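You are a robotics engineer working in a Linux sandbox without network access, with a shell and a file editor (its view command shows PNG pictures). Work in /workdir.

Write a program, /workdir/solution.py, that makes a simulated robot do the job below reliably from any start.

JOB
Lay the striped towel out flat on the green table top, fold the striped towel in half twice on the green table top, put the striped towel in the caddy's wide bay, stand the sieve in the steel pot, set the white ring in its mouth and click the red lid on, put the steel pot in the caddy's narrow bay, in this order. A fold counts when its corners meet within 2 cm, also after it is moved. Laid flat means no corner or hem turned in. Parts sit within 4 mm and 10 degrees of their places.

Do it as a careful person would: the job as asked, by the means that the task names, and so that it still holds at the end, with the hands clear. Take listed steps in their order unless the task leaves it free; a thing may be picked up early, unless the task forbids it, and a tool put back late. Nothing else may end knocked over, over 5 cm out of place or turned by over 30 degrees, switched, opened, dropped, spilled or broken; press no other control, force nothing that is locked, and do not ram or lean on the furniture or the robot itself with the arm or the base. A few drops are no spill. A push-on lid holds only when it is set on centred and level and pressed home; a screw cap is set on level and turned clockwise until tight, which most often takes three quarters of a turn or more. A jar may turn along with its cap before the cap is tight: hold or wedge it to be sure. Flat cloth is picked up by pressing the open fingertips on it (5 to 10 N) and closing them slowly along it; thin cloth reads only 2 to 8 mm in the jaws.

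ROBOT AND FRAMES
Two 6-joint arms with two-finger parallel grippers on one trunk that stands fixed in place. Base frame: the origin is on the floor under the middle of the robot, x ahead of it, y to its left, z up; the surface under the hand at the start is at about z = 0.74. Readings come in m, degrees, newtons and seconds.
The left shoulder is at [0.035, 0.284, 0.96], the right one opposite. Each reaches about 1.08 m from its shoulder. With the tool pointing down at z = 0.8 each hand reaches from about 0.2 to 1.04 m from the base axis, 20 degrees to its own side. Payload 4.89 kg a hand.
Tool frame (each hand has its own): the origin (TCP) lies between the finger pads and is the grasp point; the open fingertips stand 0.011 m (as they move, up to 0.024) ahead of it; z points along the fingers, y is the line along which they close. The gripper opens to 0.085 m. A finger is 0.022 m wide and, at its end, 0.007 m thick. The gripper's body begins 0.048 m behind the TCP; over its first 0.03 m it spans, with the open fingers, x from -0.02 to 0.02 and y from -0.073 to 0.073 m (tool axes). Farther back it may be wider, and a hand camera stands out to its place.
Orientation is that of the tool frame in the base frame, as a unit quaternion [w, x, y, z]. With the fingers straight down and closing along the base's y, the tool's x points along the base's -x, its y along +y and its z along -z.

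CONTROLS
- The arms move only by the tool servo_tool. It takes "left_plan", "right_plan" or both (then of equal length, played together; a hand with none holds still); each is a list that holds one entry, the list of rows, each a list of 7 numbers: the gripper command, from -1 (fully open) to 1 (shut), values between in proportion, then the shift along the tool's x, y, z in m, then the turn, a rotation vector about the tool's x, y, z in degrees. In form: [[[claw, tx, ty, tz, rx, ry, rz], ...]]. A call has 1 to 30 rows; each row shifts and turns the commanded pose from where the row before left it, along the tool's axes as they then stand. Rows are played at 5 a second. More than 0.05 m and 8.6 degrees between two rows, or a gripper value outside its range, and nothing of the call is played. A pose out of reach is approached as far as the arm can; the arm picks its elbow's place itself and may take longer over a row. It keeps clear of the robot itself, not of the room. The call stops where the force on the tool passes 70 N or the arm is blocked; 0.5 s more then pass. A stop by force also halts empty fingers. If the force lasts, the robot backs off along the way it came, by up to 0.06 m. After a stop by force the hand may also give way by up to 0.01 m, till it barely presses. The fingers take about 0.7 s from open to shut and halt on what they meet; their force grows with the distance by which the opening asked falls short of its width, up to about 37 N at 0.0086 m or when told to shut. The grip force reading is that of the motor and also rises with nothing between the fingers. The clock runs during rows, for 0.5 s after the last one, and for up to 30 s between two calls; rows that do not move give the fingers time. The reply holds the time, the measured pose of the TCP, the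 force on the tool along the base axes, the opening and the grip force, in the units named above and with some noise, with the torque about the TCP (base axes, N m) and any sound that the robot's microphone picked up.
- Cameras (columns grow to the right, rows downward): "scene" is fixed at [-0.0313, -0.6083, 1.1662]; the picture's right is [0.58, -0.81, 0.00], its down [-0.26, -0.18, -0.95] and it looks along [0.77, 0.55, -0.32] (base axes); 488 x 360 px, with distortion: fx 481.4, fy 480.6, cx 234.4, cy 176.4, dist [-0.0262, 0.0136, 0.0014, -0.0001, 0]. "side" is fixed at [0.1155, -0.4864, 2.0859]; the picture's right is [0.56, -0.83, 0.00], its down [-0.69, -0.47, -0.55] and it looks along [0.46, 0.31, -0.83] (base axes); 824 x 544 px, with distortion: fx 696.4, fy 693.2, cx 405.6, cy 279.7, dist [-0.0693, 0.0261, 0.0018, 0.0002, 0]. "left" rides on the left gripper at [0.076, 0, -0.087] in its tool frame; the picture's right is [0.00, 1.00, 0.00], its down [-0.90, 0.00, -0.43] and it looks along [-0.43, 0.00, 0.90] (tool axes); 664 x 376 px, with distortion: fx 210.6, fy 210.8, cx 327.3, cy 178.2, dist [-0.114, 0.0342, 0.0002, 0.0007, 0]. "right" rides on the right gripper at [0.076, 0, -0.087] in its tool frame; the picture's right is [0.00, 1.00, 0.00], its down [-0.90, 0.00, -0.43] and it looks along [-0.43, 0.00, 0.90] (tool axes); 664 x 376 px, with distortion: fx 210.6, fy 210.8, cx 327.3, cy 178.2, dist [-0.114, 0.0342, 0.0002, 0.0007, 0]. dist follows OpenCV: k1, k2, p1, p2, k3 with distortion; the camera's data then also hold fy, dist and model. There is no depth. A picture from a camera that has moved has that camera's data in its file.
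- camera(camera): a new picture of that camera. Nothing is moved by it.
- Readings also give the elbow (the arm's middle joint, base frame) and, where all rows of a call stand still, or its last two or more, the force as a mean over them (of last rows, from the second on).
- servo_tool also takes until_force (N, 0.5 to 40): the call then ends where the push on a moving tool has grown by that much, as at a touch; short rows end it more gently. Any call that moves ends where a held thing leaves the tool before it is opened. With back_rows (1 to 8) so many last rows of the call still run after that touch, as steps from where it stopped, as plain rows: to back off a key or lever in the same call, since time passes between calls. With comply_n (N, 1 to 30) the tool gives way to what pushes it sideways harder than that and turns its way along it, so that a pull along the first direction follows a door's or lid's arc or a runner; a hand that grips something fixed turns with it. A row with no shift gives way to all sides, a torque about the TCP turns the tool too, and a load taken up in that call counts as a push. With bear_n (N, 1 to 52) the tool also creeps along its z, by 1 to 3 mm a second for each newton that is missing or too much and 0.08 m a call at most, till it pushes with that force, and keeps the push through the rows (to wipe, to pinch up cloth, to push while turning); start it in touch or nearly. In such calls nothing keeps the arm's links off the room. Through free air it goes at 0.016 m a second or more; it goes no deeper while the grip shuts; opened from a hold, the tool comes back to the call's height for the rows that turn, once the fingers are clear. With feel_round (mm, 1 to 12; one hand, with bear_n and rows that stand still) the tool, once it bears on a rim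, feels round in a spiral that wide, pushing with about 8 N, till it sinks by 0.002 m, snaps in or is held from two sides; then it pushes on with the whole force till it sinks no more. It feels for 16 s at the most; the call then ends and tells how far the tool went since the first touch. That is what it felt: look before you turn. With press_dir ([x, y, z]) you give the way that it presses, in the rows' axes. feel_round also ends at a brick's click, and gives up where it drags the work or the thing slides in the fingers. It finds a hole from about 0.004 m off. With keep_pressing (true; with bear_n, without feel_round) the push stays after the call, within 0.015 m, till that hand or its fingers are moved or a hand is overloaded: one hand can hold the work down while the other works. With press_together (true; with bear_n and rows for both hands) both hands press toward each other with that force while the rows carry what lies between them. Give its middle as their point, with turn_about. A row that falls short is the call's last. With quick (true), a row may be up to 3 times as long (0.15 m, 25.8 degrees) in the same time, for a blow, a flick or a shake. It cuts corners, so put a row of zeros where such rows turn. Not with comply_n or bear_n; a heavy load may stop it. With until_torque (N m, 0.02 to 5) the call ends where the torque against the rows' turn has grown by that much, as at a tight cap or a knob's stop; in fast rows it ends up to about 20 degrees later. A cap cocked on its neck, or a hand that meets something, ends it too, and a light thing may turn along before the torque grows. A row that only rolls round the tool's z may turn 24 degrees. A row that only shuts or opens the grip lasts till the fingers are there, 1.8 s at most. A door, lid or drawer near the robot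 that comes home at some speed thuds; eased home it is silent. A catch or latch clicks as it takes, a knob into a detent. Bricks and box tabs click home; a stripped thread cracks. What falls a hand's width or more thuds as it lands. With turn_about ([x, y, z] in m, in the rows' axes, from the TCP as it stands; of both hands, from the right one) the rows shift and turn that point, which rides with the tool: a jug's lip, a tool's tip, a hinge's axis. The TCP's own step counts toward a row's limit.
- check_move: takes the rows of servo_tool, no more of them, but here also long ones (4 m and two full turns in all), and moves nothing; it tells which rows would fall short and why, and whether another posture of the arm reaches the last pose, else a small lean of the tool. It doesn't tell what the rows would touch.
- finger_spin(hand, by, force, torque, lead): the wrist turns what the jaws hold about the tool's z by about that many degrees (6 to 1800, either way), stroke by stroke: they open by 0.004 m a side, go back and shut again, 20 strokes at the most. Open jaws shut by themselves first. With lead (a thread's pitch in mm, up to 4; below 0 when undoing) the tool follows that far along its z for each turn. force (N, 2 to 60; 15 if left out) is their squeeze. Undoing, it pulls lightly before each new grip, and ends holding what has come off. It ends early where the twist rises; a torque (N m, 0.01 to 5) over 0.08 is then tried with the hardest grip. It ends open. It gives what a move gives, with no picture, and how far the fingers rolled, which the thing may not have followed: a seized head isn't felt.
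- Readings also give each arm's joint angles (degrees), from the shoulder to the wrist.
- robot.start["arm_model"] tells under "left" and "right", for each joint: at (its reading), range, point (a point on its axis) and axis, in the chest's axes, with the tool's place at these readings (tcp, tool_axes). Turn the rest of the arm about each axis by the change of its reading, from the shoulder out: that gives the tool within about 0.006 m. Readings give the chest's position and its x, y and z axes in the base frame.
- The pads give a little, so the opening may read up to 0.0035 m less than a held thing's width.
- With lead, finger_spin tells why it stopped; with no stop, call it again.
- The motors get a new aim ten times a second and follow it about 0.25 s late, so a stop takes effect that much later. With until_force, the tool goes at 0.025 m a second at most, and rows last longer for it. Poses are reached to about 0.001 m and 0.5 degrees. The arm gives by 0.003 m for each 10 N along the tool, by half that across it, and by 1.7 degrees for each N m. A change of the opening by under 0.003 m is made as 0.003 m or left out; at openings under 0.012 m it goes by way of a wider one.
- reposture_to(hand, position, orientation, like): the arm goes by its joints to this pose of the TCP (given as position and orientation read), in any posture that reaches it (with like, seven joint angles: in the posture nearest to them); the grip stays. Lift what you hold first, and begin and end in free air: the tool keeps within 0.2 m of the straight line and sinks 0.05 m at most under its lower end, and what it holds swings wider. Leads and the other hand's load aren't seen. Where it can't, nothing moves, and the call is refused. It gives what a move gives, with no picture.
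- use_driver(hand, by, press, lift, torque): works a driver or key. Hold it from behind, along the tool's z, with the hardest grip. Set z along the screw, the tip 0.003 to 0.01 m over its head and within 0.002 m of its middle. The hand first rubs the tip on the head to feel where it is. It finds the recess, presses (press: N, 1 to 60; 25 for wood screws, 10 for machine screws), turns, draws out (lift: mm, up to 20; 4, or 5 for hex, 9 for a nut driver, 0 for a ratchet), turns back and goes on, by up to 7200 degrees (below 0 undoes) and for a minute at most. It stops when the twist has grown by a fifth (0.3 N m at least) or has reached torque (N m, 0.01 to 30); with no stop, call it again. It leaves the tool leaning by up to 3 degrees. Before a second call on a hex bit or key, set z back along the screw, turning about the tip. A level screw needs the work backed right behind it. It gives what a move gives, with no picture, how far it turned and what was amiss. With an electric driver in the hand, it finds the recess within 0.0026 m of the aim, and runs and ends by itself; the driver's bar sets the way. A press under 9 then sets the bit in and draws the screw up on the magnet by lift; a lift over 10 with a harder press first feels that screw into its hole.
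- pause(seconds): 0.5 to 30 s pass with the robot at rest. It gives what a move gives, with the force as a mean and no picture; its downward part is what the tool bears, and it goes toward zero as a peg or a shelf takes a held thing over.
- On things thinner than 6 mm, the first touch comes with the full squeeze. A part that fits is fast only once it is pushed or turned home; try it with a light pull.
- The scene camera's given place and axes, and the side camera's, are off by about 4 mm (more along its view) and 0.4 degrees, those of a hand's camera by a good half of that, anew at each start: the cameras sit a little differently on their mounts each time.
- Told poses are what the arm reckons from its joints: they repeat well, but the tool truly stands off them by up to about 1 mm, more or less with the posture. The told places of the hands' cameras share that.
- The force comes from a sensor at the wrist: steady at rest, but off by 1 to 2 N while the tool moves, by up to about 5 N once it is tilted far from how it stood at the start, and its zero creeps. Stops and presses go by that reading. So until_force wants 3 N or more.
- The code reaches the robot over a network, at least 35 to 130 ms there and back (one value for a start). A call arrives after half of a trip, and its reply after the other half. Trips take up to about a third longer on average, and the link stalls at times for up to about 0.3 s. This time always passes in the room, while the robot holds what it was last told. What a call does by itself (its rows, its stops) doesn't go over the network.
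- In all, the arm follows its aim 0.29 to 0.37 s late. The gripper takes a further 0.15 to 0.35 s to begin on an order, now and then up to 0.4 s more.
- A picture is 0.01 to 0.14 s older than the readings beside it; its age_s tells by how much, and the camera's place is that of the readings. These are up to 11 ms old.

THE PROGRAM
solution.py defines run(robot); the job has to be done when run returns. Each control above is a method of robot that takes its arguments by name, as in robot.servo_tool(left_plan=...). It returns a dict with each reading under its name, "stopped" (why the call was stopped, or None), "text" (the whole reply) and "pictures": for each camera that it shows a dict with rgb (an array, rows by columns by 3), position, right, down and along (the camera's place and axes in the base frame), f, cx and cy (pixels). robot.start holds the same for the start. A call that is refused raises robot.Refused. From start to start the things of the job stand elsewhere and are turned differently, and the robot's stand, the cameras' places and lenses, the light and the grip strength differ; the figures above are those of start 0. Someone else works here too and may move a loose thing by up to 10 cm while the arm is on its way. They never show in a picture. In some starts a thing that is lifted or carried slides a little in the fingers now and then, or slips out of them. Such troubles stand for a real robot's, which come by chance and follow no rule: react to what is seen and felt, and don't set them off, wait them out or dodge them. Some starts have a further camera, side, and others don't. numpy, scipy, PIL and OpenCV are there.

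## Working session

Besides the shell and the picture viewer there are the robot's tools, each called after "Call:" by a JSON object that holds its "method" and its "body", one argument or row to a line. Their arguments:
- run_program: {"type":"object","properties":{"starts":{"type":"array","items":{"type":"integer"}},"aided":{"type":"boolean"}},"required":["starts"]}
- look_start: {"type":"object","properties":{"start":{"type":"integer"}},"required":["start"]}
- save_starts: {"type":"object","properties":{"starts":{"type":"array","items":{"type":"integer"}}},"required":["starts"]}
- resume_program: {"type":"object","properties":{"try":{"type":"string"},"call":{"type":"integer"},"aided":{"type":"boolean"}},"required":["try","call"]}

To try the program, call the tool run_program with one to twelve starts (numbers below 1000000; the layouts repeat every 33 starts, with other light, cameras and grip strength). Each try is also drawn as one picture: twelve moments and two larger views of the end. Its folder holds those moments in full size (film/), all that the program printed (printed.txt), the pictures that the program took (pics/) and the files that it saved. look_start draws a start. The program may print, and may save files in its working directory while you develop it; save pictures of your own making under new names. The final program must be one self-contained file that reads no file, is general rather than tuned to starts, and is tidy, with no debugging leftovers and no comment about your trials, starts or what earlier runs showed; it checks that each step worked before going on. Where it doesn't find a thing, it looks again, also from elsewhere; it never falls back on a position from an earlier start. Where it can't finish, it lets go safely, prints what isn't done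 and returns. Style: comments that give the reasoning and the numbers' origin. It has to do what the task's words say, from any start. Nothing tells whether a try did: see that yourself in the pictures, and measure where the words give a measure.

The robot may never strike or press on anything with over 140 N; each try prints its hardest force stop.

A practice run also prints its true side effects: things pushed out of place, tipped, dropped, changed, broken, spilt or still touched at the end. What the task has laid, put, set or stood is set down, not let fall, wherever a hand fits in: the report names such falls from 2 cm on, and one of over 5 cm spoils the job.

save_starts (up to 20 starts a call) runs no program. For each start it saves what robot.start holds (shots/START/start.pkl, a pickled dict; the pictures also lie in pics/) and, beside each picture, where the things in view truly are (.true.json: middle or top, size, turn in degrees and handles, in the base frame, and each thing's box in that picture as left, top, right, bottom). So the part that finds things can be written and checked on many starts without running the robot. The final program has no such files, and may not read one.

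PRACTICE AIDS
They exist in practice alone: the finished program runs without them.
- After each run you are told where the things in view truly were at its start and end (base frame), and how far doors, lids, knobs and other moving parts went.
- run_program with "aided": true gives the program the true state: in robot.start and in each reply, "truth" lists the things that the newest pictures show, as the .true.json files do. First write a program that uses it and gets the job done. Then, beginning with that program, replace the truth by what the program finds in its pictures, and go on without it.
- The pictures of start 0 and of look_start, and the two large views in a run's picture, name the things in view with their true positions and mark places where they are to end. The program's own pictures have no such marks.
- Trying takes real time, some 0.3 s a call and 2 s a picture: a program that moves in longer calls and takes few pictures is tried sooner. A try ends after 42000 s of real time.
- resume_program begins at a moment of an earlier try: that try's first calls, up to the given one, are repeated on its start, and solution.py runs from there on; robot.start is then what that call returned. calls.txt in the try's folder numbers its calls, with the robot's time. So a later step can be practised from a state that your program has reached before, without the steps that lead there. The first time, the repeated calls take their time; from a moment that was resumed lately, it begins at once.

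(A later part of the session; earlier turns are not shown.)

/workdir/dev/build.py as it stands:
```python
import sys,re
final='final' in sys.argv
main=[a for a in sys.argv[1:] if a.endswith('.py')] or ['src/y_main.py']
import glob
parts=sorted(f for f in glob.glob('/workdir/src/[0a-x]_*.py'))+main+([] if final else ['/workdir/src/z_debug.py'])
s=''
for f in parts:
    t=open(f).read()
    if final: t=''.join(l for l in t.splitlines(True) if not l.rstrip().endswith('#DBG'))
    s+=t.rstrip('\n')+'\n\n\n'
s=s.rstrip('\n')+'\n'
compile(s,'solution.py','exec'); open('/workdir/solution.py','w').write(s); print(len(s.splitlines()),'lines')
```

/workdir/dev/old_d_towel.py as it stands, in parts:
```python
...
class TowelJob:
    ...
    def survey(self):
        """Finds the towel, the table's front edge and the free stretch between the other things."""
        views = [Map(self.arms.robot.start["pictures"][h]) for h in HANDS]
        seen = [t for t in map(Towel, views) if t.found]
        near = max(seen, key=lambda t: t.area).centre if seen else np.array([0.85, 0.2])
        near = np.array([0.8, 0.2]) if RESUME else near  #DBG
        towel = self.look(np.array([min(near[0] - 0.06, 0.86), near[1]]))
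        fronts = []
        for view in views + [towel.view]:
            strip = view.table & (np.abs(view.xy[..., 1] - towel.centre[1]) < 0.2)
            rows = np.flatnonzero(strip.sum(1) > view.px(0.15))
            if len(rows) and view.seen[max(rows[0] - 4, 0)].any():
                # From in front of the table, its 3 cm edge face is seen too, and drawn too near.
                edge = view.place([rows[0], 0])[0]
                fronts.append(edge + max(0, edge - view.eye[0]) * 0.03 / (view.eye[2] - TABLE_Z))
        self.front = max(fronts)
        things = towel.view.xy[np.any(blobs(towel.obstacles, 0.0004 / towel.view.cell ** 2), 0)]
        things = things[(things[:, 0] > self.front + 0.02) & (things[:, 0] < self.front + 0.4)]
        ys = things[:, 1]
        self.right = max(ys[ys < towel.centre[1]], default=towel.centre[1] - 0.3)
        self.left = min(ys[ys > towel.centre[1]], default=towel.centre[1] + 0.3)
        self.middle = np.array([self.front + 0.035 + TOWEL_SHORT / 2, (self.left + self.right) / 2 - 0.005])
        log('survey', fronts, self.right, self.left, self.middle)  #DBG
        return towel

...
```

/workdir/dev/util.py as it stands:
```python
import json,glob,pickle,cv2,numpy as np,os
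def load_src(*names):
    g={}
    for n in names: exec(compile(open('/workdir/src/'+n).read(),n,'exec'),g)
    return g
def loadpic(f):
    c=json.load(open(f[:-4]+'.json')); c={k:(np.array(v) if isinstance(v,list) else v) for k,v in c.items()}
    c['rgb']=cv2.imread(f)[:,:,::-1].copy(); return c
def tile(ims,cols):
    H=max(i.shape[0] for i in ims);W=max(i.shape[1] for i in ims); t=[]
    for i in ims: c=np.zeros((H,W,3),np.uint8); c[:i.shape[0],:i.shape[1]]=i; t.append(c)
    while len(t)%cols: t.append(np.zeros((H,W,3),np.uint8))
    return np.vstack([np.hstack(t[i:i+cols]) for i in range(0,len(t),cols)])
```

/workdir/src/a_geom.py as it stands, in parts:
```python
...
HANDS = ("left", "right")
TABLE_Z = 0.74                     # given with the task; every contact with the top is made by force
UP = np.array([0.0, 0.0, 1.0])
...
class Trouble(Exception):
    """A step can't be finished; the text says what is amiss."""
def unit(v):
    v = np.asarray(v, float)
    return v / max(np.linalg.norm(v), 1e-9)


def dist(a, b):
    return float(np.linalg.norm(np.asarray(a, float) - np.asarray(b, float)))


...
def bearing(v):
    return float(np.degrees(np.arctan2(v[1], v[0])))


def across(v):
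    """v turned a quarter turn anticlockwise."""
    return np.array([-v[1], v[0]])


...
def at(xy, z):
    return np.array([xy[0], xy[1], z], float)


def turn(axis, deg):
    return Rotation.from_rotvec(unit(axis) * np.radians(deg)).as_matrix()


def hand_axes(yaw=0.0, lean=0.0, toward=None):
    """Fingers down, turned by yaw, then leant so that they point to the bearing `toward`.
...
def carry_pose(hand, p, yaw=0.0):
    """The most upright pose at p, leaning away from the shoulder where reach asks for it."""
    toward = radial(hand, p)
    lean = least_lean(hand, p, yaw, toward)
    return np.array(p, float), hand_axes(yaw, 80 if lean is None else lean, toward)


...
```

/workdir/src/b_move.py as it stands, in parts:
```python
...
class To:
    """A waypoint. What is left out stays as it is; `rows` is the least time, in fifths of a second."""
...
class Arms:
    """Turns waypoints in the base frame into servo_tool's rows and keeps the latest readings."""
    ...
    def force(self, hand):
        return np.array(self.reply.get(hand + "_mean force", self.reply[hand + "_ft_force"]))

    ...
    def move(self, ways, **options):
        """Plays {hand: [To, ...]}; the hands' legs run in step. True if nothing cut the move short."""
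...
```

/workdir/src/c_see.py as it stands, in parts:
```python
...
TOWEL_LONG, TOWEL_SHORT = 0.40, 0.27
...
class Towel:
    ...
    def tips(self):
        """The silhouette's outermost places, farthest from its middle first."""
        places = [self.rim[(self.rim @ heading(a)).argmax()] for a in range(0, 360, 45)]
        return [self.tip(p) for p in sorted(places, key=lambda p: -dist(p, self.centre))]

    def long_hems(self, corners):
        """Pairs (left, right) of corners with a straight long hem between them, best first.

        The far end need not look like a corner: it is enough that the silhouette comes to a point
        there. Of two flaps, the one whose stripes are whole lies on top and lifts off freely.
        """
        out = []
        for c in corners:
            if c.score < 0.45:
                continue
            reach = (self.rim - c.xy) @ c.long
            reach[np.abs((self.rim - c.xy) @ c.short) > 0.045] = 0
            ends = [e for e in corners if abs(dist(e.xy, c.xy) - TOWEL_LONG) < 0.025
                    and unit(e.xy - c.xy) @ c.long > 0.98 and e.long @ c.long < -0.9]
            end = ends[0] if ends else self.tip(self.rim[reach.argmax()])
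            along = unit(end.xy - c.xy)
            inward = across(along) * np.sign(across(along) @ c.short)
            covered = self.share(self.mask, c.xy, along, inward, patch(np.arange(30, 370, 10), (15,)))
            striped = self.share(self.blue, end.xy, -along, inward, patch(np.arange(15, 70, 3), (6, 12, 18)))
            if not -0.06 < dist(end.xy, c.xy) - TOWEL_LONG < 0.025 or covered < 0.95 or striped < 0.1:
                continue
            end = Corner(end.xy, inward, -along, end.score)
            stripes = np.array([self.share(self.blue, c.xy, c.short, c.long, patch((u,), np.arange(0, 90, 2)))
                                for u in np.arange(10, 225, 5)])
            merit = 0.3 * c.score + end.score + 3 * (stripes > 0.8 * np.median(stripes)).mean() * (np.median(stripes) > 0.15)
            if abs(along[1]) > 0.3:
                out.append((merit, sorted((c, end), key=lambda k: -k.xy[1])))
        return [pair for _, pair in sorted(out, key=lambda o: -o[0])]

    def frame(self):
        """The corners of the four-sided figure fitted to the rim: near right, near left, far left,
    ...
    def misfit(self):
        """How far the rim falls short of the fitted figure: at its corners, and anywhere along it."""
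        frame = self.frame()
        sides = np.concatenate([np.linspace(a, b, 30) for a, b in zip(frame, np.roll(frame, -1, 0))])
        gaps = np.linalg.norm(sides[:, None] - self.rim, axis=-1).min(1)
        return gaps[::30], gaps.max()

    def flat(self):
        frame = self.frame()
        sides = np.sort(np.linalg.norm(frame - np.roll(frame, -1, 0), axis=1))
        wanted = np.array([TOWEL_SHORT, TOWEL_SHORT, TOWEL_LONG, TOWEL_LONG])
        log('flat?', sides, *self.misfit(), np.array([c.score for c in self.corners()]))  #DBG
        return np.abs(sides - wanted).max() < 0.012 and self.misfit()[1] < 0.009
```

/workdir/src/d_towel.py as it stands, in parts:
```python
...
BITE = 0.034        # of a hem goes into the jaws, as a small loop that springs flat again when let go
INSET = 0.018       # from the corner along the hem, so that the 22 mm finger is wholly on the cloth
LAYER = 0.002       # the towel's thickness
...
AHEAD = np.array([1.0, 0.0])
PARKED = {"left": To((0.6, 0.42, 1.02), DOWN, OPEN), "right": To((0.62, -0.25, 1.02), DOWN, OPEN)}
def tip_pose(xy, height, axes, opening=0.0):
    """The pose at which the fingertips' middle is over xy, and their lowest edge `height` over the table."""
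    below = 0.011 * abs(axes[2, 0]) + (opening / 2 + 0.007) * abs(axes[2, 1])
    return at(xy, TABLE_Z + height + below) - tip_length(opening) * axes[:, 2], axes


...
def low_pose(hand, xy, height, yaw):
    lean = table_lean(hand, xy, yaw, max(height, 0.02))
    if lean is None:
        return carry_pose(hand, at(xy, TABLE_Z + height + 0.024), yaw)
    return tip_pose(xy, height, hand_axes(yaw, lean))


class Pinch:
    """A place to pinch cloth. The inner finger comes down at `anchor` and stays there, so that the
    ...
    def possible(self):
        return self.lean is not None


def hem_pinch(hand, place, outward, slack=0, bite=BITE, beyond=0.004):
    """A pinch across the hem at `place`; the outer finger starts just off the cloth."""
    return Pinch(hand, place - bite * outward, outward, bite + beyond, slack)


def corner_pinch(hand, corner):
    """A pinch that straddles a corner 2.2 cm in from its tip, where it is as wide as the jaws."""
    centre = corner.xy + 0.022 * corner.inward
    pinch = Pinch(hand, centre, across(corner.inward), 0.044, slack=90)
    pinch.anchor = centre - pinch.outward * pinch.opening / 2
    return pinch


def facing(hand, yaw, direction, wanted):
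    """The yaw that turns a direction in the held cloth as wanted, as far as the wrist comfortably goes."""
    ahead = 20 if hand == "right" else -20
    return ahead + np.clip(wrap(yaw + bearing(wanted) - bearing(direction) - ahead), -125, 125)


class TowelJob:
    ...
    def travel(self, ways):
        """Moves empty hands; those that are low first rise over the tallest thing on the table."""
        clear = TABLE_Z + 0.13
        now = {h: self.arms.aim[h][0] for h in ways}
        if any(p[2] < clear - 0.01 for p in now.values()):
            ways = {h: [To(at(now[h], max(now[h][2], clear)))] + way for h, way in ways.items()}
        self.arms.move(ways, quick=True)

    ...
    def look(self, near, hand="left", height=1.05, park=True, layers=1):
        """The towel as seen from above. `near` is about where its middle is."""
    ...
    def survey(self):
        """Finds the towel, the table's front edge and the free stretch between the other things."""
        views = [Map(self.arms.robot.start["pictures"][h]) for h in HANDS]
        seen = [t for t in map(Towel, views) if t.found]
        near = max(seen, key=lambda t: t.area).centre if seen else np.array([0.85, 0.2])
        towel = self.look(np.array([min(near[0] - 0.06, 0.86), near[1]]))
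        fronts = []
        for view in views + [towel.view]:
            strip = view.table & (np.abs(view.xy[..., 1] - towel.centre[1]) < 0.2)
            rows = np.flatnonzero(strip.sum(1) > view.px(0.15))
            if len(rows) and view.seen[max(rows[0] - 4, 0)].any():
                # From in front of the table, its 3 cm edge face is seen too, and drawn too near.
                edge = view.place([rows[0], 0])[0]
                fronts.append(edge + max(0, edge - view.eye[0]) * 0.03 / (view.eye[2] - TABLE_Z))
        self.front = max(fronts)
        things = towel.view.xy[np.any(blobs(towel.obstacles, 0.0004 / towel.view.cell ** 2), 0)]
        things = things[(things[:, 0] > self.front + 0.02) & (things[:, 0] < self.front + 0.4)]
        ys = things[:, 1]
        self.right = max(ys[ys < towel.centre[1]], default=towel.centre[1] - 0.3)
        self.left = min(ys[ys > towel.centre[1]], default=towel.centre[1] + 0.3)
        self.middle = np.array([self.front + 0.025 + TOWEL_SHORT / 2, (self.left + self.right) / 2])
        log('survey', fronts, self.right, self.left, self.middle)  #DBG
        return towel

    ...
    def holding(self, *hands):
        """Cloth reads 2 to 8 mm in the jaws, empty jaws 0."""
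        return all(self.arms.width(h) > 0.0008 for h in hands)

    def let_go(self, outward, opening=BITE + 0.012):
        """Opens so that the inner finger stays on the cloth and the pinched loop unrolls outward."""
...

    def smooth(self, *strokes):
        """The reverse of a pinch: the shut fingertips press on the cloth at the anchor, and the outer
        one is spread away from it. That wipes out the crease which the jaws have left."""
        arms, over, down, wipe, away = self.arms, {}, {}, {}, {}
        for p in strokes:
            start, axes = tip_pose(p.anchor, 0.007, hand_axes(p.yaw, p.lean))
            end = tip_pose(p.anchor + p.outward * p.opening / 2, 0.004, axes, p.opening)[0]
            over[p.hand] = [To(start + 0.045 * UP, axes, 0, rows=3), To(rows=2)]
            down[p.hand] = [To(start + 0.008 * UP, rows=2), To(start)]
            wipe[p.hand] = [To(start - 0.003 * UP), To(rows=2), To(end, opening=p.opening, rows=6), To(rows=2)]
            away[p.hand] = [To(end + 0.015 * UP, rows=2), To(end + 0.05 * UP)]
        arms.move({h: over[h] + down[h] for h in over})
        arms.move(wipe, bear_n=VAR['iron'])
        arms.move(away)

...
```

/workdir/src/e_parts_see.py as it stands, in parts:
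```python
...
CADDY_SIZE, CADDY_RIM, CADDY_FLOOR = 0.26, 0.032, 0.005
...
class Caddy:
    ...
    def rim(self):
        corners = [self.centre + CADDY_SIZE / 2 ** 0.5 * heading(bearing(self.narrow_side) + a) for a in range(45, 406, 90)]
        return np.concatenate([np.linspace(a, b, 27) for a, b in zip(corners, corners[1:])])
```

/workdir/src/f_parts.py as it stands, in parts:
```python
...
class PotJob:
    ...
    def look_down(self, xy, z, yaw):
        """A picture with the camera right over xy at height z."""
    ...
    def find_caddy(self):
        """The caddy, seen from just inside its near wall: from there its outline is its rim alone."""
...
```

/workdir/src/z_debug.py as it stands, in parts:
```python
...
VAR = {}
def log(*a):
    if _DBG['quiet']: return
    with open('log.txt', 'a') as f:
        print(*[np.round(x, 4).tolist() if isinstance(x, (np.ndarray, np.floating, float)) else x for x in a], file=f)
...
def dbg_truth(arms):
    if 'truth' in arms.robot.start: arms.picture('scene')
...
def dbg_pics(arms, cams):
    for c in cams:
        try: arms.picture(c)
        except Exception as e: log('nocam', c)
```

View /workdir/dev/m.png

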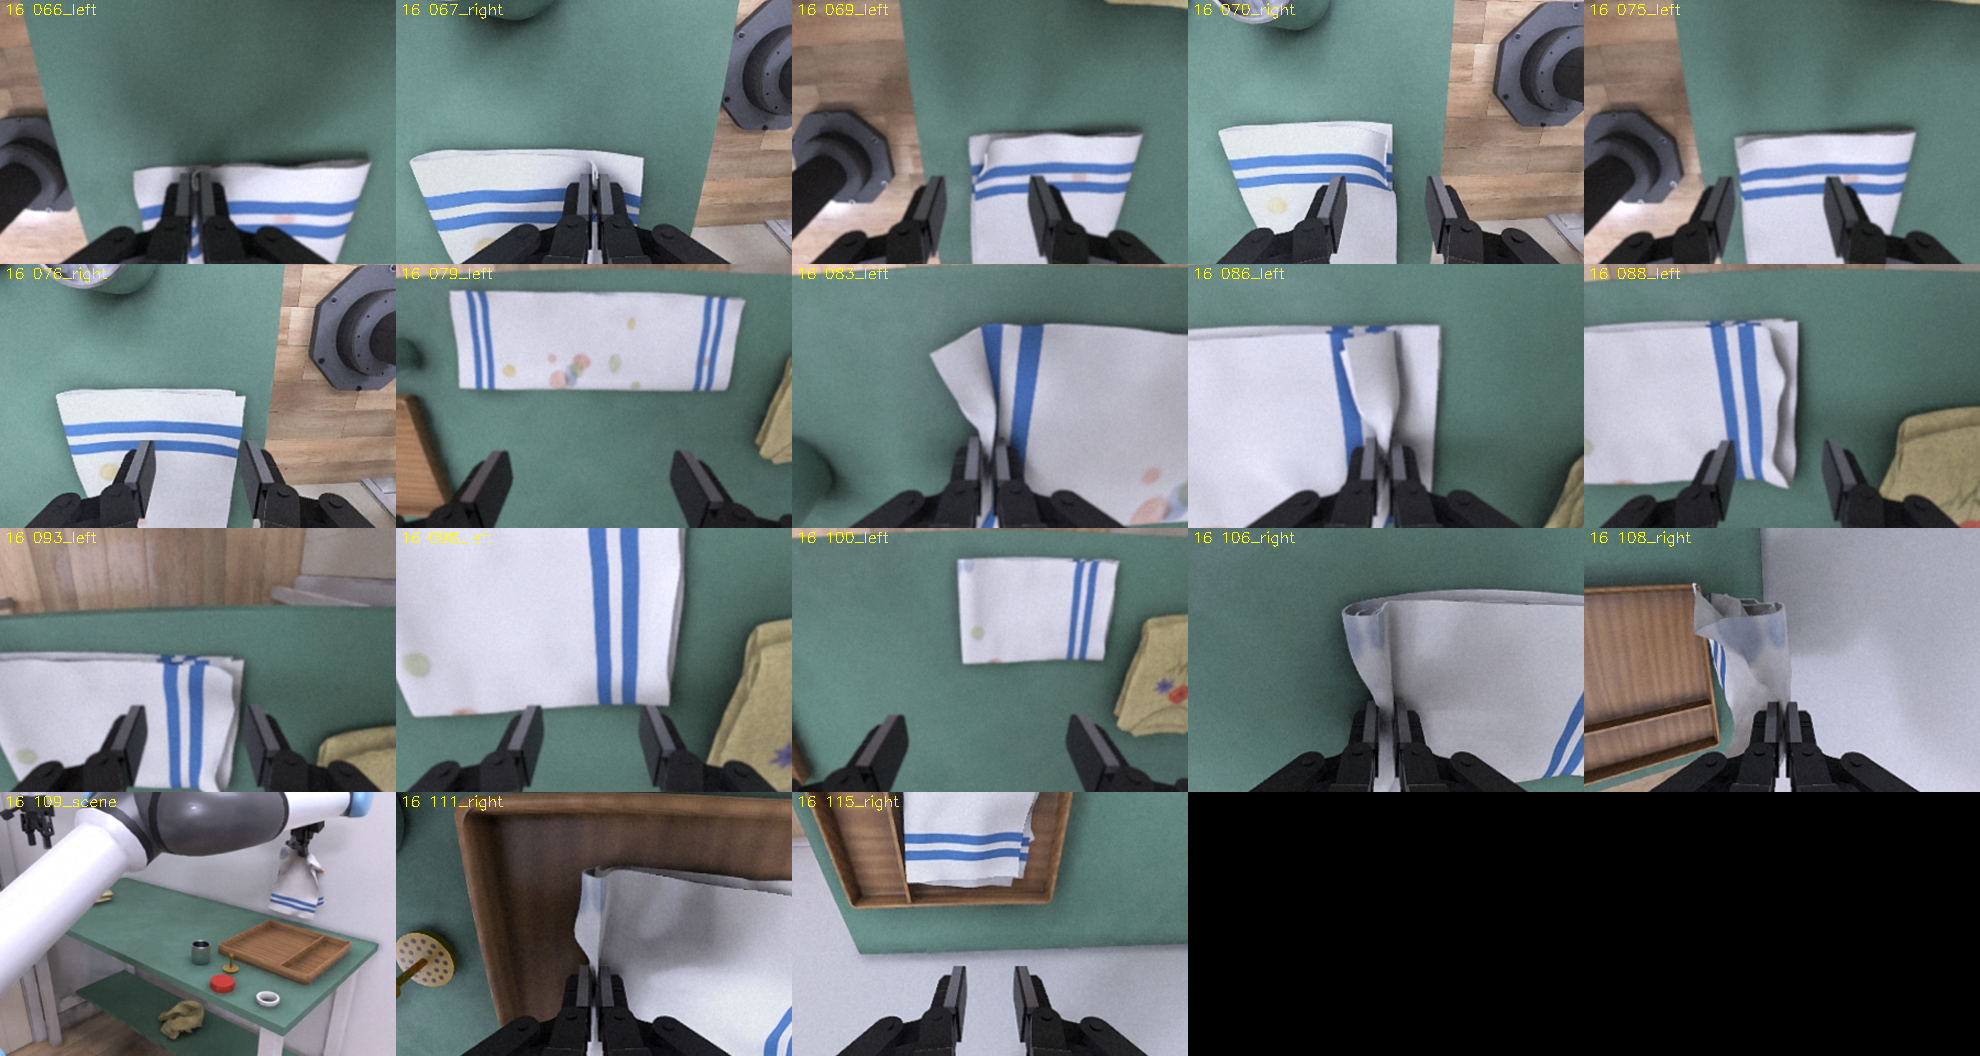

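```bash
cd /workdir
python3 - <<'E'
s=open('src/d_towel.py').read()
s=s.replace("(self.left + self.right) / 2])","(self.left + self.right) / 2 + 0.015])").replace("self.front + 0.025 + TOWEL_SHORT / 2","self.front + 0.035 + TOWEL_SHORT / 2")
a=s.index("    def smooth(self")
s=s[:a]+'''    def ease_off(self, hand, outward, length):
        """Opens a little and draws the jaws outward, so that the inner finger lays the flap over."""
        p = self.arms.aim[hand][0]
        q = p + length * at(outward, 0)
        self.arms.move({hand: [To(opening=0.022, rows=3), To(), To(q, rows=5), To(q + 0.05 * UP, rows=2)]})

    def smooth(self, *strokes, floor=0.0):
        """The reverse of a pinch: the shut fingertips press on the cloth at the anchor, and the outer
        one is spread away from it. That wipes out the crease which the jaws have left."""
        arms, over, wipe, away = self.arms, {}, {}, {}
        for p in strokes:
            axes = [turn(at(across(p.outward), 0), -dip) @ hand_axes(p.yaw, p.lean) for dip in VAR['wipe']]
            start = tip_pose(p.anchor, floor + 0.006, axes[0])[0]
            end = tip_pose(p.anchor + p.outward * p.opening / 2, floor + 0.002, axes[1], p.opening)[0]
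            over[p.hand] = [To(start + 0.045 * UP, axes[0], 0, rows=3), To(rows=2), To(start + 0.008 * UP, rows=2), To(start)]
            wipe[p.hand] = [To(start - 0.004 * UP), To(rows=2), To(end, axes[1], p.opening, rows=6), To(rows=2)]
            away[p.hand] = [To(end + 0.015 * UP, rows=2), To(end + 0.05 * UP)]
        arms.move(over)
        arms.move(wipe, bear_n=5)
        arms.move(away)

    # ---- spreading

    def yaw(self, hand):
        return bearing(self.arms.aim[hand][1][:, 1]) - 90

    def put_down(self):
        """With one hand or none left on the towel, it is lowered into the middle of the table."""
        arms = self.arms
        held = [h for h in HANDS if self.holding(h)][:1]
        self.travel({h: [To(opening=0.04), PARKED[h]] for h in HANDS if h not in held})
        for hand in held:
            x, y, side, yaw = *self.middle, 0.1 if hand == "left" else -0.1, self.yaw(hand)
            path = [at(arms.aim[hand][0], TABLE_Z + 0.4), (x - 0.03, y, TABLE_Z + 0.52), (x, y + side, TABLE_Z + 0.2),
                    (x, y + 1.5 * side, TABLE_Z + 0.04)]
            arms.move({hand: [To(*carry_pose(hand, p, yaw), rows=3) for p in path]})
            self.let_go({hand: AHEAD})

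    def hang_and_trail(self, corner):
        """Lifts the towel by one corner. Two others then hang lowest, and trail behind as the towel is
        lowered sideways; the right hand takes one of them, the one on the same long hem if it shows."""
        arms = self.arms
        first = corner_pinch("left", corner)
        if not self.pinch(first):
            return self.let_go({"left": first.outward})
        x, y = self.front + 0.15, self.right + 0.11
        yaw = facing("left", first.yaw, corner.inward, (0, -1))
        top = TABLE_Z + np.hypot(TOWEL_LONG, TOWEL_SHORT) + 0.04
        path = [at(first.anchor, TABLE_Z + 0.2), (x, y, top), (x, y + 0.1, top - 0.07),
                (x, y + 0.24, top - 0.17), (x, y + 0.46, top - 0.3)]
        way = [To(*carry_pose("left", p, yaw if i else first.yaw)) for i, p in enumerate(path)]
        way[2].rows = 4
        if not (arms.move({"left": way}) and self.holding("left")):
            return self.put_down()
        end = self.look(np.array([x + 0.03, y + 0.08]), "right", 1.0, park=False)
        held = arms.aim["left"][0][:2]
        tip = end.tip(end.rim[end.rim[:, 1].argmin()])
        corners = [c for c in end.corners() if c.score > 0.4 and c.xy[1] < tip.xy[1] + 0.14]
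        on_hem = [c for c in corners if c.xy[1] > tip.xy[1] + 0.035 and unit(held - c.xy) @ c.long > 0.8]
        corner = (on_hem + [c for c in corners if c.xy[1] < tip.xy[1] + 0.035] + [tip])[0]
        second = corner_pinch("right", corner)
        log('trail', corner.xy, corner.score, 'on_hem', len(on_hem), second.yaw, second.lean)  #DBG
        if not (second.possible() and self.pinch(second) and self.holding("left")):
            return self.put_down()
        self.lay({"left": yaw, "right": second.yaw}, min(dist(arms.aim["left"][0], arms.aim["right"][0]) - 0.03, 0.42))

    def lay(self, yaws, span, stretch=True):
        """Lifts the towel clear with both hands, pulls it taut between them, lets it hang in front of
        the table and draws it back on over the edge, which combs out what has curled in."""
        arms, end = self.arms, self.middle[0] + TOWEL_SHORT / 2 - BITE

        def both(x, height, rows=1):
            places = {h: (x, self.middle[1] + s * span / 2) for h, s in zip(HANDS, (1, -1))}
            return {h: To(*low_pose(h, places[h], height, yaws[h]), rows=rows) for h in HANDS}

        def play(*stations, **options):
            return arms.move({h: [s[h] for s in stations] for h in HANDS}, **options)

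        rise = {h: To(arms.aim[h][0] + max(0, TABLE_Z + 0.12 - arms.aim[h][0][2]) * UP) for h in HANDS}
        if not (play(rise, both(self.front + 0.1, 0.3, 5)) and self.holding(*HANDS)):
            return self.put_down()
        if stretch:
            span = 0.45
            play(both(self.front + 0.1, 0.3), until_force=3)
            # A hem gives about 4 mm for each newton; all but a little of that is handed back.
            pull = (arms.force("right")[1] - arms.force("left")[1]) / 2
            span = arms.aim["left"][0][1] - arms.aim["right"][0][1] - 0.004 * max(0, pull - 0.7)
            log('span', span, pull)  #DBG
        if not self.holding(*HANDS):
            return self.put_down()
        # Held closer together than a long hem's ends, it would hang too deep to come back on in full.
        out = [both(self.front - 0.07, 0.26), both(self.front - 0.06, 0.1, 4)] if span > 0.32 else [both(self.front + 0.05, 0.42)]
        if not (play(*out, both(end - 0.11, 0.09, 7), both(end - 0.035, 0.03, 3), both(end, 0.005, 3)) and self.holding(*HANDS)):
            return self.put_down()
        dbg_truth(arms)  #DBG
        self.let_go({h: AHEAD for h in HANDS})
        if not stretch:
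            dbg_truth(arms)  #DBG
            places = [np.array([end - 0.012, self.middle[1] + s * span / 2]) for s in (1, -1)]
            self.smooth(*[Pinch(h, p, AHEAD, BITE + 0.016) for h, p in zip(HANDS, places)])

    def lay_by_hem(self, ends):
        """Takes the two ends of a long hem and lays the towel out from it."""
        pinches = hem_pinches(ends)
        log('hem', [(c.xy.round(3).tolist(), round(c.score, 2)) for c in ends], [(round(p.yaw), p.lean) for p in pinches])  #DBG
        if not self.pinch(*pinches):
            return self.let_go({p.hand: p.outward for p in pinches})
        swing = 90 - bearing(ends[0].xy - ends[1].xy)
        span = dist(pinches[0].anchor, pinches[1].anchor)
        clean = min(c.score for c in ends) > 0.45 and dist(ends[0].xy, ends[1].xy) > TOWEL_LONG - 0.005
        self.lay({p.hand: p.yaw + swing for p in pinches}, span, not clean)

    def spread(self, towel):
        """Lays the towel out from a long hem until it is flat. Where none shows, or where that has
        stopped helping, it is hung by a corner and laid out afresh."""
        patience = 3
        for _ in range(VAR['rounds']):
            if towel.flat():
                return towel
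            corners, before = towel.corners(), towel.area
            hems = [e for e in towel.long_hems(corners) if all(p.possible() for p in hem_pinches(e))]
            if hems and patience > 0:
                self.lay_by_hem(hems[0])
                towel = self.look(self.middle)
                patience -= 1 if towel.area > min(before + 0.01, 0.9 * TOWEL_LONG * TOWEL_SHORT) else 2
            else:
                corners = [c for c in corners + towel.tips() if corner_pinch("left", c).possible()]
                if not corners:
                    raise Trouble("the towel lies out of reach")
                log('hang', corners[0].xy, corners[0].score)  #DBG
                self.hang_and_trail(corners[0])
                towel, patience = self.look(self.middle), 3
        if not towel.flat():
            raise Trouble("the towel doesn't lie flat")
        return towel

    # ---- folding

    def carry_over(self, pinches, targets, layers, tilt=0, above=0.0):
        """Carries pinched cloth to the targets, along an arc that hardly drags the lower half."""
        arms, ways = self.arms, {}
        if not self.pinch(*pinches, layers=layers, dip=2 if layers > 1 else 0):
            self.let_go({p.hand: p.outward for p in pinches})
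            return False
        for p, target in zip(pinches, targets):
            span, ways[p.hand] = dist(p.anchor, target), []
            for part, height in ((0.1, 0.12), (0.3, 0.34), (0.5, 0.48), (0.7, 0.4), (0.9, 0.17), (1, 0)):
                xy = p.anchor + part * (target - p.anchor)
                height = (2 * layers + 1) * LAYER + max(height * span, above * (part > 0.5))
                pose = low_pose(p.hand, xy, height, p.yaw)
                if tilt:
                    pose = tip_pose(xy, height, turn(at(across(p.outward), 0), -tilt * min(1, part / 0.7)) @ pose[1])
                ways[p.hand].append(To(*pose, rows=2))
        arms.move(ways)
        dbg_pics(arms, [p.hand for p in pinches])  #DBG
        return True

    def fold_lengthwise(self, towel):
        near_right, near_left, far_left, far_right = towel.frame()
        along = unit(near_left + far_left - near_right - far_right)
        away = -across(along)
        pinches = [hem_pinch(h, c - s * along * INSET, away) for h, c, s in zip(HANDS, (far_left, far_right), (1, -1))]
        targets = [c - s * along * INSET + BITE * away for c, s in zip((near_left, near_right), (1, -1))]
        log('fold1', towel.frame(), [(p.yaw, p.lean) for p in pinches])  #DBG
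        if self.carry_over(pinches, targets, 1):
            self.let_go({h: -away for h in HANDS})
            dbg_truth(self.arms)  #DBG
            self.smooth(*[Pinch(h, t + 0.012 * away, -away, BITE + 0.016) for h, t in zip(HANDS, targets)])

    def fold_across(self, towel):
        near_right, near_left, far_left, far_right = towel.frame()
        along = unit(near_left + far_left - near_right - far_right)
        bite, (tilt, above) = VAR['bite2'], VAR['rel2']
        pinch = hem_pinch("left", (near_left + far_left) / 2, along, bite=bite, beyond=0.005)
        short = 0.45 * above * (1 - tilt / 60)
        target = (near_right + far_right) / 2 + (bite + short) * along
        log('fold2', towel.frame(), pinch.yaw, pinch.lean)  #DBG
        if self.carry_over([pinch], [target], 2, tilt, above):
            self.ease_off("left", -along, bite + short)
            dbg_pics(self.arms, ["left"])  #DBG

    # ---- putting away

    def stow(self, towel, caddy):
        arms = self.arms
        near_right, near_left, far_left, far_right = towel.frame()
        along = unit(near_left + far_left - near_right - far_right)
        length = dist(near_left + far_left, near_right + far_right) / 2
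        bite, beyond, dip, above = VAR['grip3']
        pinch = hem_pinch("right", (near_right + far_right) / 2, -along, bite=bite, beyond=beyond)
        log('stow', towel.frame(), pinch.yaw, pinch.lean)  #DBG
        self.travel({"left": [PARKED["left"]]})
        if not self.pinch(pinch, layers=4, dip=dip, newtons=10):
            return self.let_go({"right": pinch.outward})
        dbg_pics(arms, ["right"])  #DBG
        inward = across(caddy.narrow_side)
        inward = inward * np.sign(inward[0])
        yaw = pinch.yaw + bearing(inward) - bearing(along)
        hang = length - bite
        end = caddy.wide_bay - (length / 2 - bite - 0.004 - 0.45 * above) * inward

        def station(xy, height, yaw, rows):
            return To(*carry_pose("right", at(xy, TABLE_Z + height + 0.024), yaw), rows=rows)

        top = hang + 0.09
        arms.move({"right": [station(pinch.anchor + 0.03 * along, 0.06, pinch.yaw, 3)]})
        dbg_pics(arms, ["right"])  #DBG
        arms.move({"right": [station(pinch.anchor + 0.7 * hang * along, hang, pinch.yaw, 4),
                             station(pinch.anchor + 0.7 * hang * along, top, pinch.yaw, 2),
                             station(end + (hang + 0.005) * inward, top, yaw, 12), To(rows=3)]})
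        dbg_pics(arms, ["scene"])  #DBG
        floor = CADDY_FLOOR + 4 * LAYER
        arms.move({"right": [station(end + (hang + 0.005) * inward, hang + 0.03, yaw, 3),
                             station(end + (hang - 0.04) * inward, hang - 0.025, yaw, 3),
                             station(end + 0.03 * inward, floor + 0.035 + above / 2, yaw, 6),
                             station(end, floor + above, yaw, 3)]})
        dbg_pics(arms, ["right"])  #DBG
        if beyond < 0:
            self.let_go({"right": -inward}, bite - 0.01)
        else:
            self.ease_off("right", -inward, bite - 0.012 + 0.45 * above)
        dbg_pics(arms, ["right"])  #DBG
        hem = caddy.wide_bay - (length / 2 - 0.004) * inward
        self.smooth(Pinch("right", hem + 0.05 * inward + (TOWEL_SHORT / 4 - 0.022) * across(inward), -inward, 0.046), floor=0.008)
'''
s=s.replace('''def corner_pinch(''','''def hem_pinches(ends):
    """Pinches for both hands at the left and the right end of a long hem."""
    left, right = ends
    along = unit(left.xy - right.xy)
    outward = -across(along) * np.sign(across(along) @ (left.short + right.short))
    return [hem_pinch(h, c.xy - s * along * (INSET if c.score else INSET + 0.005), outward, slack=45)
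            for h, c, s in zip(HANDS, ends, (1, -1))]


def corner_pinch(''')
open('src/d_towel.py','w').write(s)
s=open('src/c_see.py').read()
s=s.replace('''            if abs(along[1]) > 0.3:
''','''            # The hem that trailed behind in the last lay is the near one, and the likelier to be clean.
            merit += 0.4 * (inward[0] > 0.9) - 30 * max(0, TOWEL_LONG + 0.005 - dist(end.xy, c.xy)) * (end.score > 0)
            if abs(along[1]) > 0.3:
''')
s=s.replace('''        wanted = np.array([TOWEL_SHORT, TOWEL_SHORT, TOWEL_LONG, TOWEL_LONG])
        log('flat?', sides, *self.misfit(), np.array([c.score for c in self.corners()]))  #DBG
        return np.abs(sides - wanted).max() < 0.012 and self.misfit()[1] < 0.009''','''        wanted = np.array([TOWEL_SHORT, TOWEL_SHORT, TOWEL_LONG, TOWEL_LONG]) * 1.03
        log('flat?', sides.astype(float), *self.misfit(), np.array([c.score for c in self.corners()]), dist(frame[0], frame[2]) - dist(frame[1], frame[3]))  #DBG
        return np.abs(sides - wanted).max() < 0.012 and self.misfit()[1] < 0.011''')
open('src/c_see.py','w').write(s)
E
cat > dev/e4.py <<'E'
def counter():
    import fcntl
    with open('/tmp/ctr','r+') as f:
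        fcntl.flock(f,fcntl.LOCK_EX); v=int(f.read()); f.seek(0); f.write(str(v+1)); return v
def run(robot):
    v=counter()
    VAR.update(rounds=6,wipe=[(6,2),(3,3)][v//6%2],bite2=0.036,rel2=[(0,0.0),(0,0.02),(28,0.008)][v%3],
               grip3=[(0.04,0.008,6,0.018),(0.058,-0.011,0,0.0)][v%2])
    log(VAR)
    arms=Arms(robot); job=TowelJob(arms); pot=PotJob(arms)
    try:
        t=job.spread(job.survey()); log('FLAT')
        job.fold_lengthwise(t); t=job.look(job.middle-[0.05,0],height=1.0,layers=2); log('FOLD1')
        job.fold_across(t); t=job.look(job.middle-[0.05,0.08],height=0.98,layers=4); log('FOLD2',t.frame())
        job.travel({"left":[PARKED["left"]]})
        caddy=pot.find_caddy()
        job.stow(t,caddy)
        pot.look_down(caddy.wide_bay-[0.03,0],1.05,0); log('STOWED')
    except Trouble as e: log('TROUBLE',e)
E
echo 0 > /tmp/ctr; python3 dev/build.py dev/e4.py; P=runs/005_start16/pics; python3 dev/fake.py 16 $P/002_left.png $P/010_right.png $P/023_left.png $P/042_left.png $P/053_left.png;  grep -v "^\[" /tmp/fake/log.txt | cut -c1-200 | head -30; sed -i 's/caddy=pot.find_caddy()/caddy=CADDY(pot)/' dev/e4.py; cat >> dev/e4.py <<'E'
def CADDY(pot):
    if _os.getcwd()!='/tmp/fake': return pot.find_caddy()
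    class C: narrow_side=np.array([0,-1.]); wide_bay=np.array([0.905,-0.213])
    return C
E
python3 dev/build.py dev/e4.py; for i in 1 2; do python3 dev/fake.py 16 $P/053_left.png; tail -2 /tmp/fake/log.txt; done;  echo 0 > /tmp/ctr
```

```text
1349 lines
{'rounds': 6, 'wipe': (6, 2), 'bite2': 0.036, 'rel2': (0, 0.0), 'grip3': (0.04, 0.008, 6, 0.018)}
survey [np.float64(0.6051656441717791), np.float64(0.609229990800368)] -0.12 0.47 [0.7792, 0.19]
flat? [0.0932, 0.1289, 0.2502, 0.296] [0.0519, 0.0088, 0.0018, 0.0403] 0.0519 [0.3529] 0.0042
hang [1.004, 0.2136] 0.3529
trail [0.8395, 0.1903] 1.0 on_hem 1 158.2779 -32
span 0.45 0.0
flat? [0.2009, 0.2623, 0.3628, 0.4821] [0.0113, 0.1261, 0.0112, 0.0081] 0.1261 [0.6434] -0.1981
hem [([0.84, 0.414], np.float64(0.64)), ([0.772, 0.006], 0.0)] [(-100, 0), (80, 0)]
span 0.45 0.0
flat? [0.002, 0.2907, 0.4145, 0.4947] [0.0082, 0.0159, 0.0103, 0.0102] 0.0925 [1.0, 0.8594, 0.6417] -0.0816
hem [([0.902, 0.366], np.float64(0.86)), ([0.879, -0.049], np.float64(1.0))] [(-93, 0), (87, 0)]
flat? [0.2773, 0.279, 0.414, 0.4157] [0.0074, 0.0081, 0.0101, 0.0042] 0.0101 [0.8824, 0.8125, 0.7721, 0.5392] -0.0094
FLAT
fold1 [[0.6417999863624573, -0.026100000366568565], [0.6500999927520752, 0.3894999921321869], [0.9289000034332275, 0.37689998745918274], [0.9189000129699707, -0.03700000047683716]] [(np.float64(-91.26
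FOLD1
fold2 [[0.6417999863624573, -0.02539999969303608], [0.6503999829292297, 0.3889999985694885], [0.9273999929428101, 0.3749000132083893], [0.9186999797821045, -0.03530000150203705]] -1.2062 0
FOLD2 [[0.6420000195503235, -0.02329999953508377], [0.6521000266075134, 0.38670000433921814], [0.925000011920929, 0.37290000915527344], [0.9164999723434448, -0.03319999948143959]]
caddy 0.0211
caddy [0.8914, -0.2618] [-0.0179, -0.9998] [0.07090000063180923, 0.10180000215768814, 0.2393999993801117, 0.11640000343322754]
caddy 0.1
caddy [0.84, -0.228] [-1.0, 0.0] [0.009600000455975533, 0.13680000603199005, 0.0, 0.0]
caddy 0.0937
caddy [0.8206, -0.1793] [-0.6544, -0.7562] [0.023399999365210533, 0.0, 0.08879999816417694, 0.02419999986886978]
caddy 0.0937
caddy [0.8206, -0.1793] [-0.6544, -0.7562] [0.023399999365210533, 0.0, 0.08879999816417694, 0.02419999986886978]
caddy 0.0937
caddy [0.8206, -0.1793] [-0.6544, -0.7562] [0.023399999365210533, 0.0, 0.08879999816417694, 0.02419999986886978]
caddy 0.0937
caddy [0.8206, -0.1793] [-0.6544, -0.7562] [0.023399999365210533, 0.0, 0.08879999816417694, 0.02419999986886978]
caddy 0.0937
1353 lines
[42] cam right
STOWED
[42] cam right
STOWED
```

```bash
cd /workdir && cat /tmp/ctr; ls; wc -l src/*.py solution.py
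```

```text
0
dev
pics
runs
shots
solution.py
src
start0
   116 src/a_geom.py
    85 src/b_move.py
   263 src/c_see.py
   403 src/d_towel.py
   128 src/e_parts_see.py
   271 src/f_parts.py
    56 src/z_debug.py
  1353 solution.py
  2675 total
```

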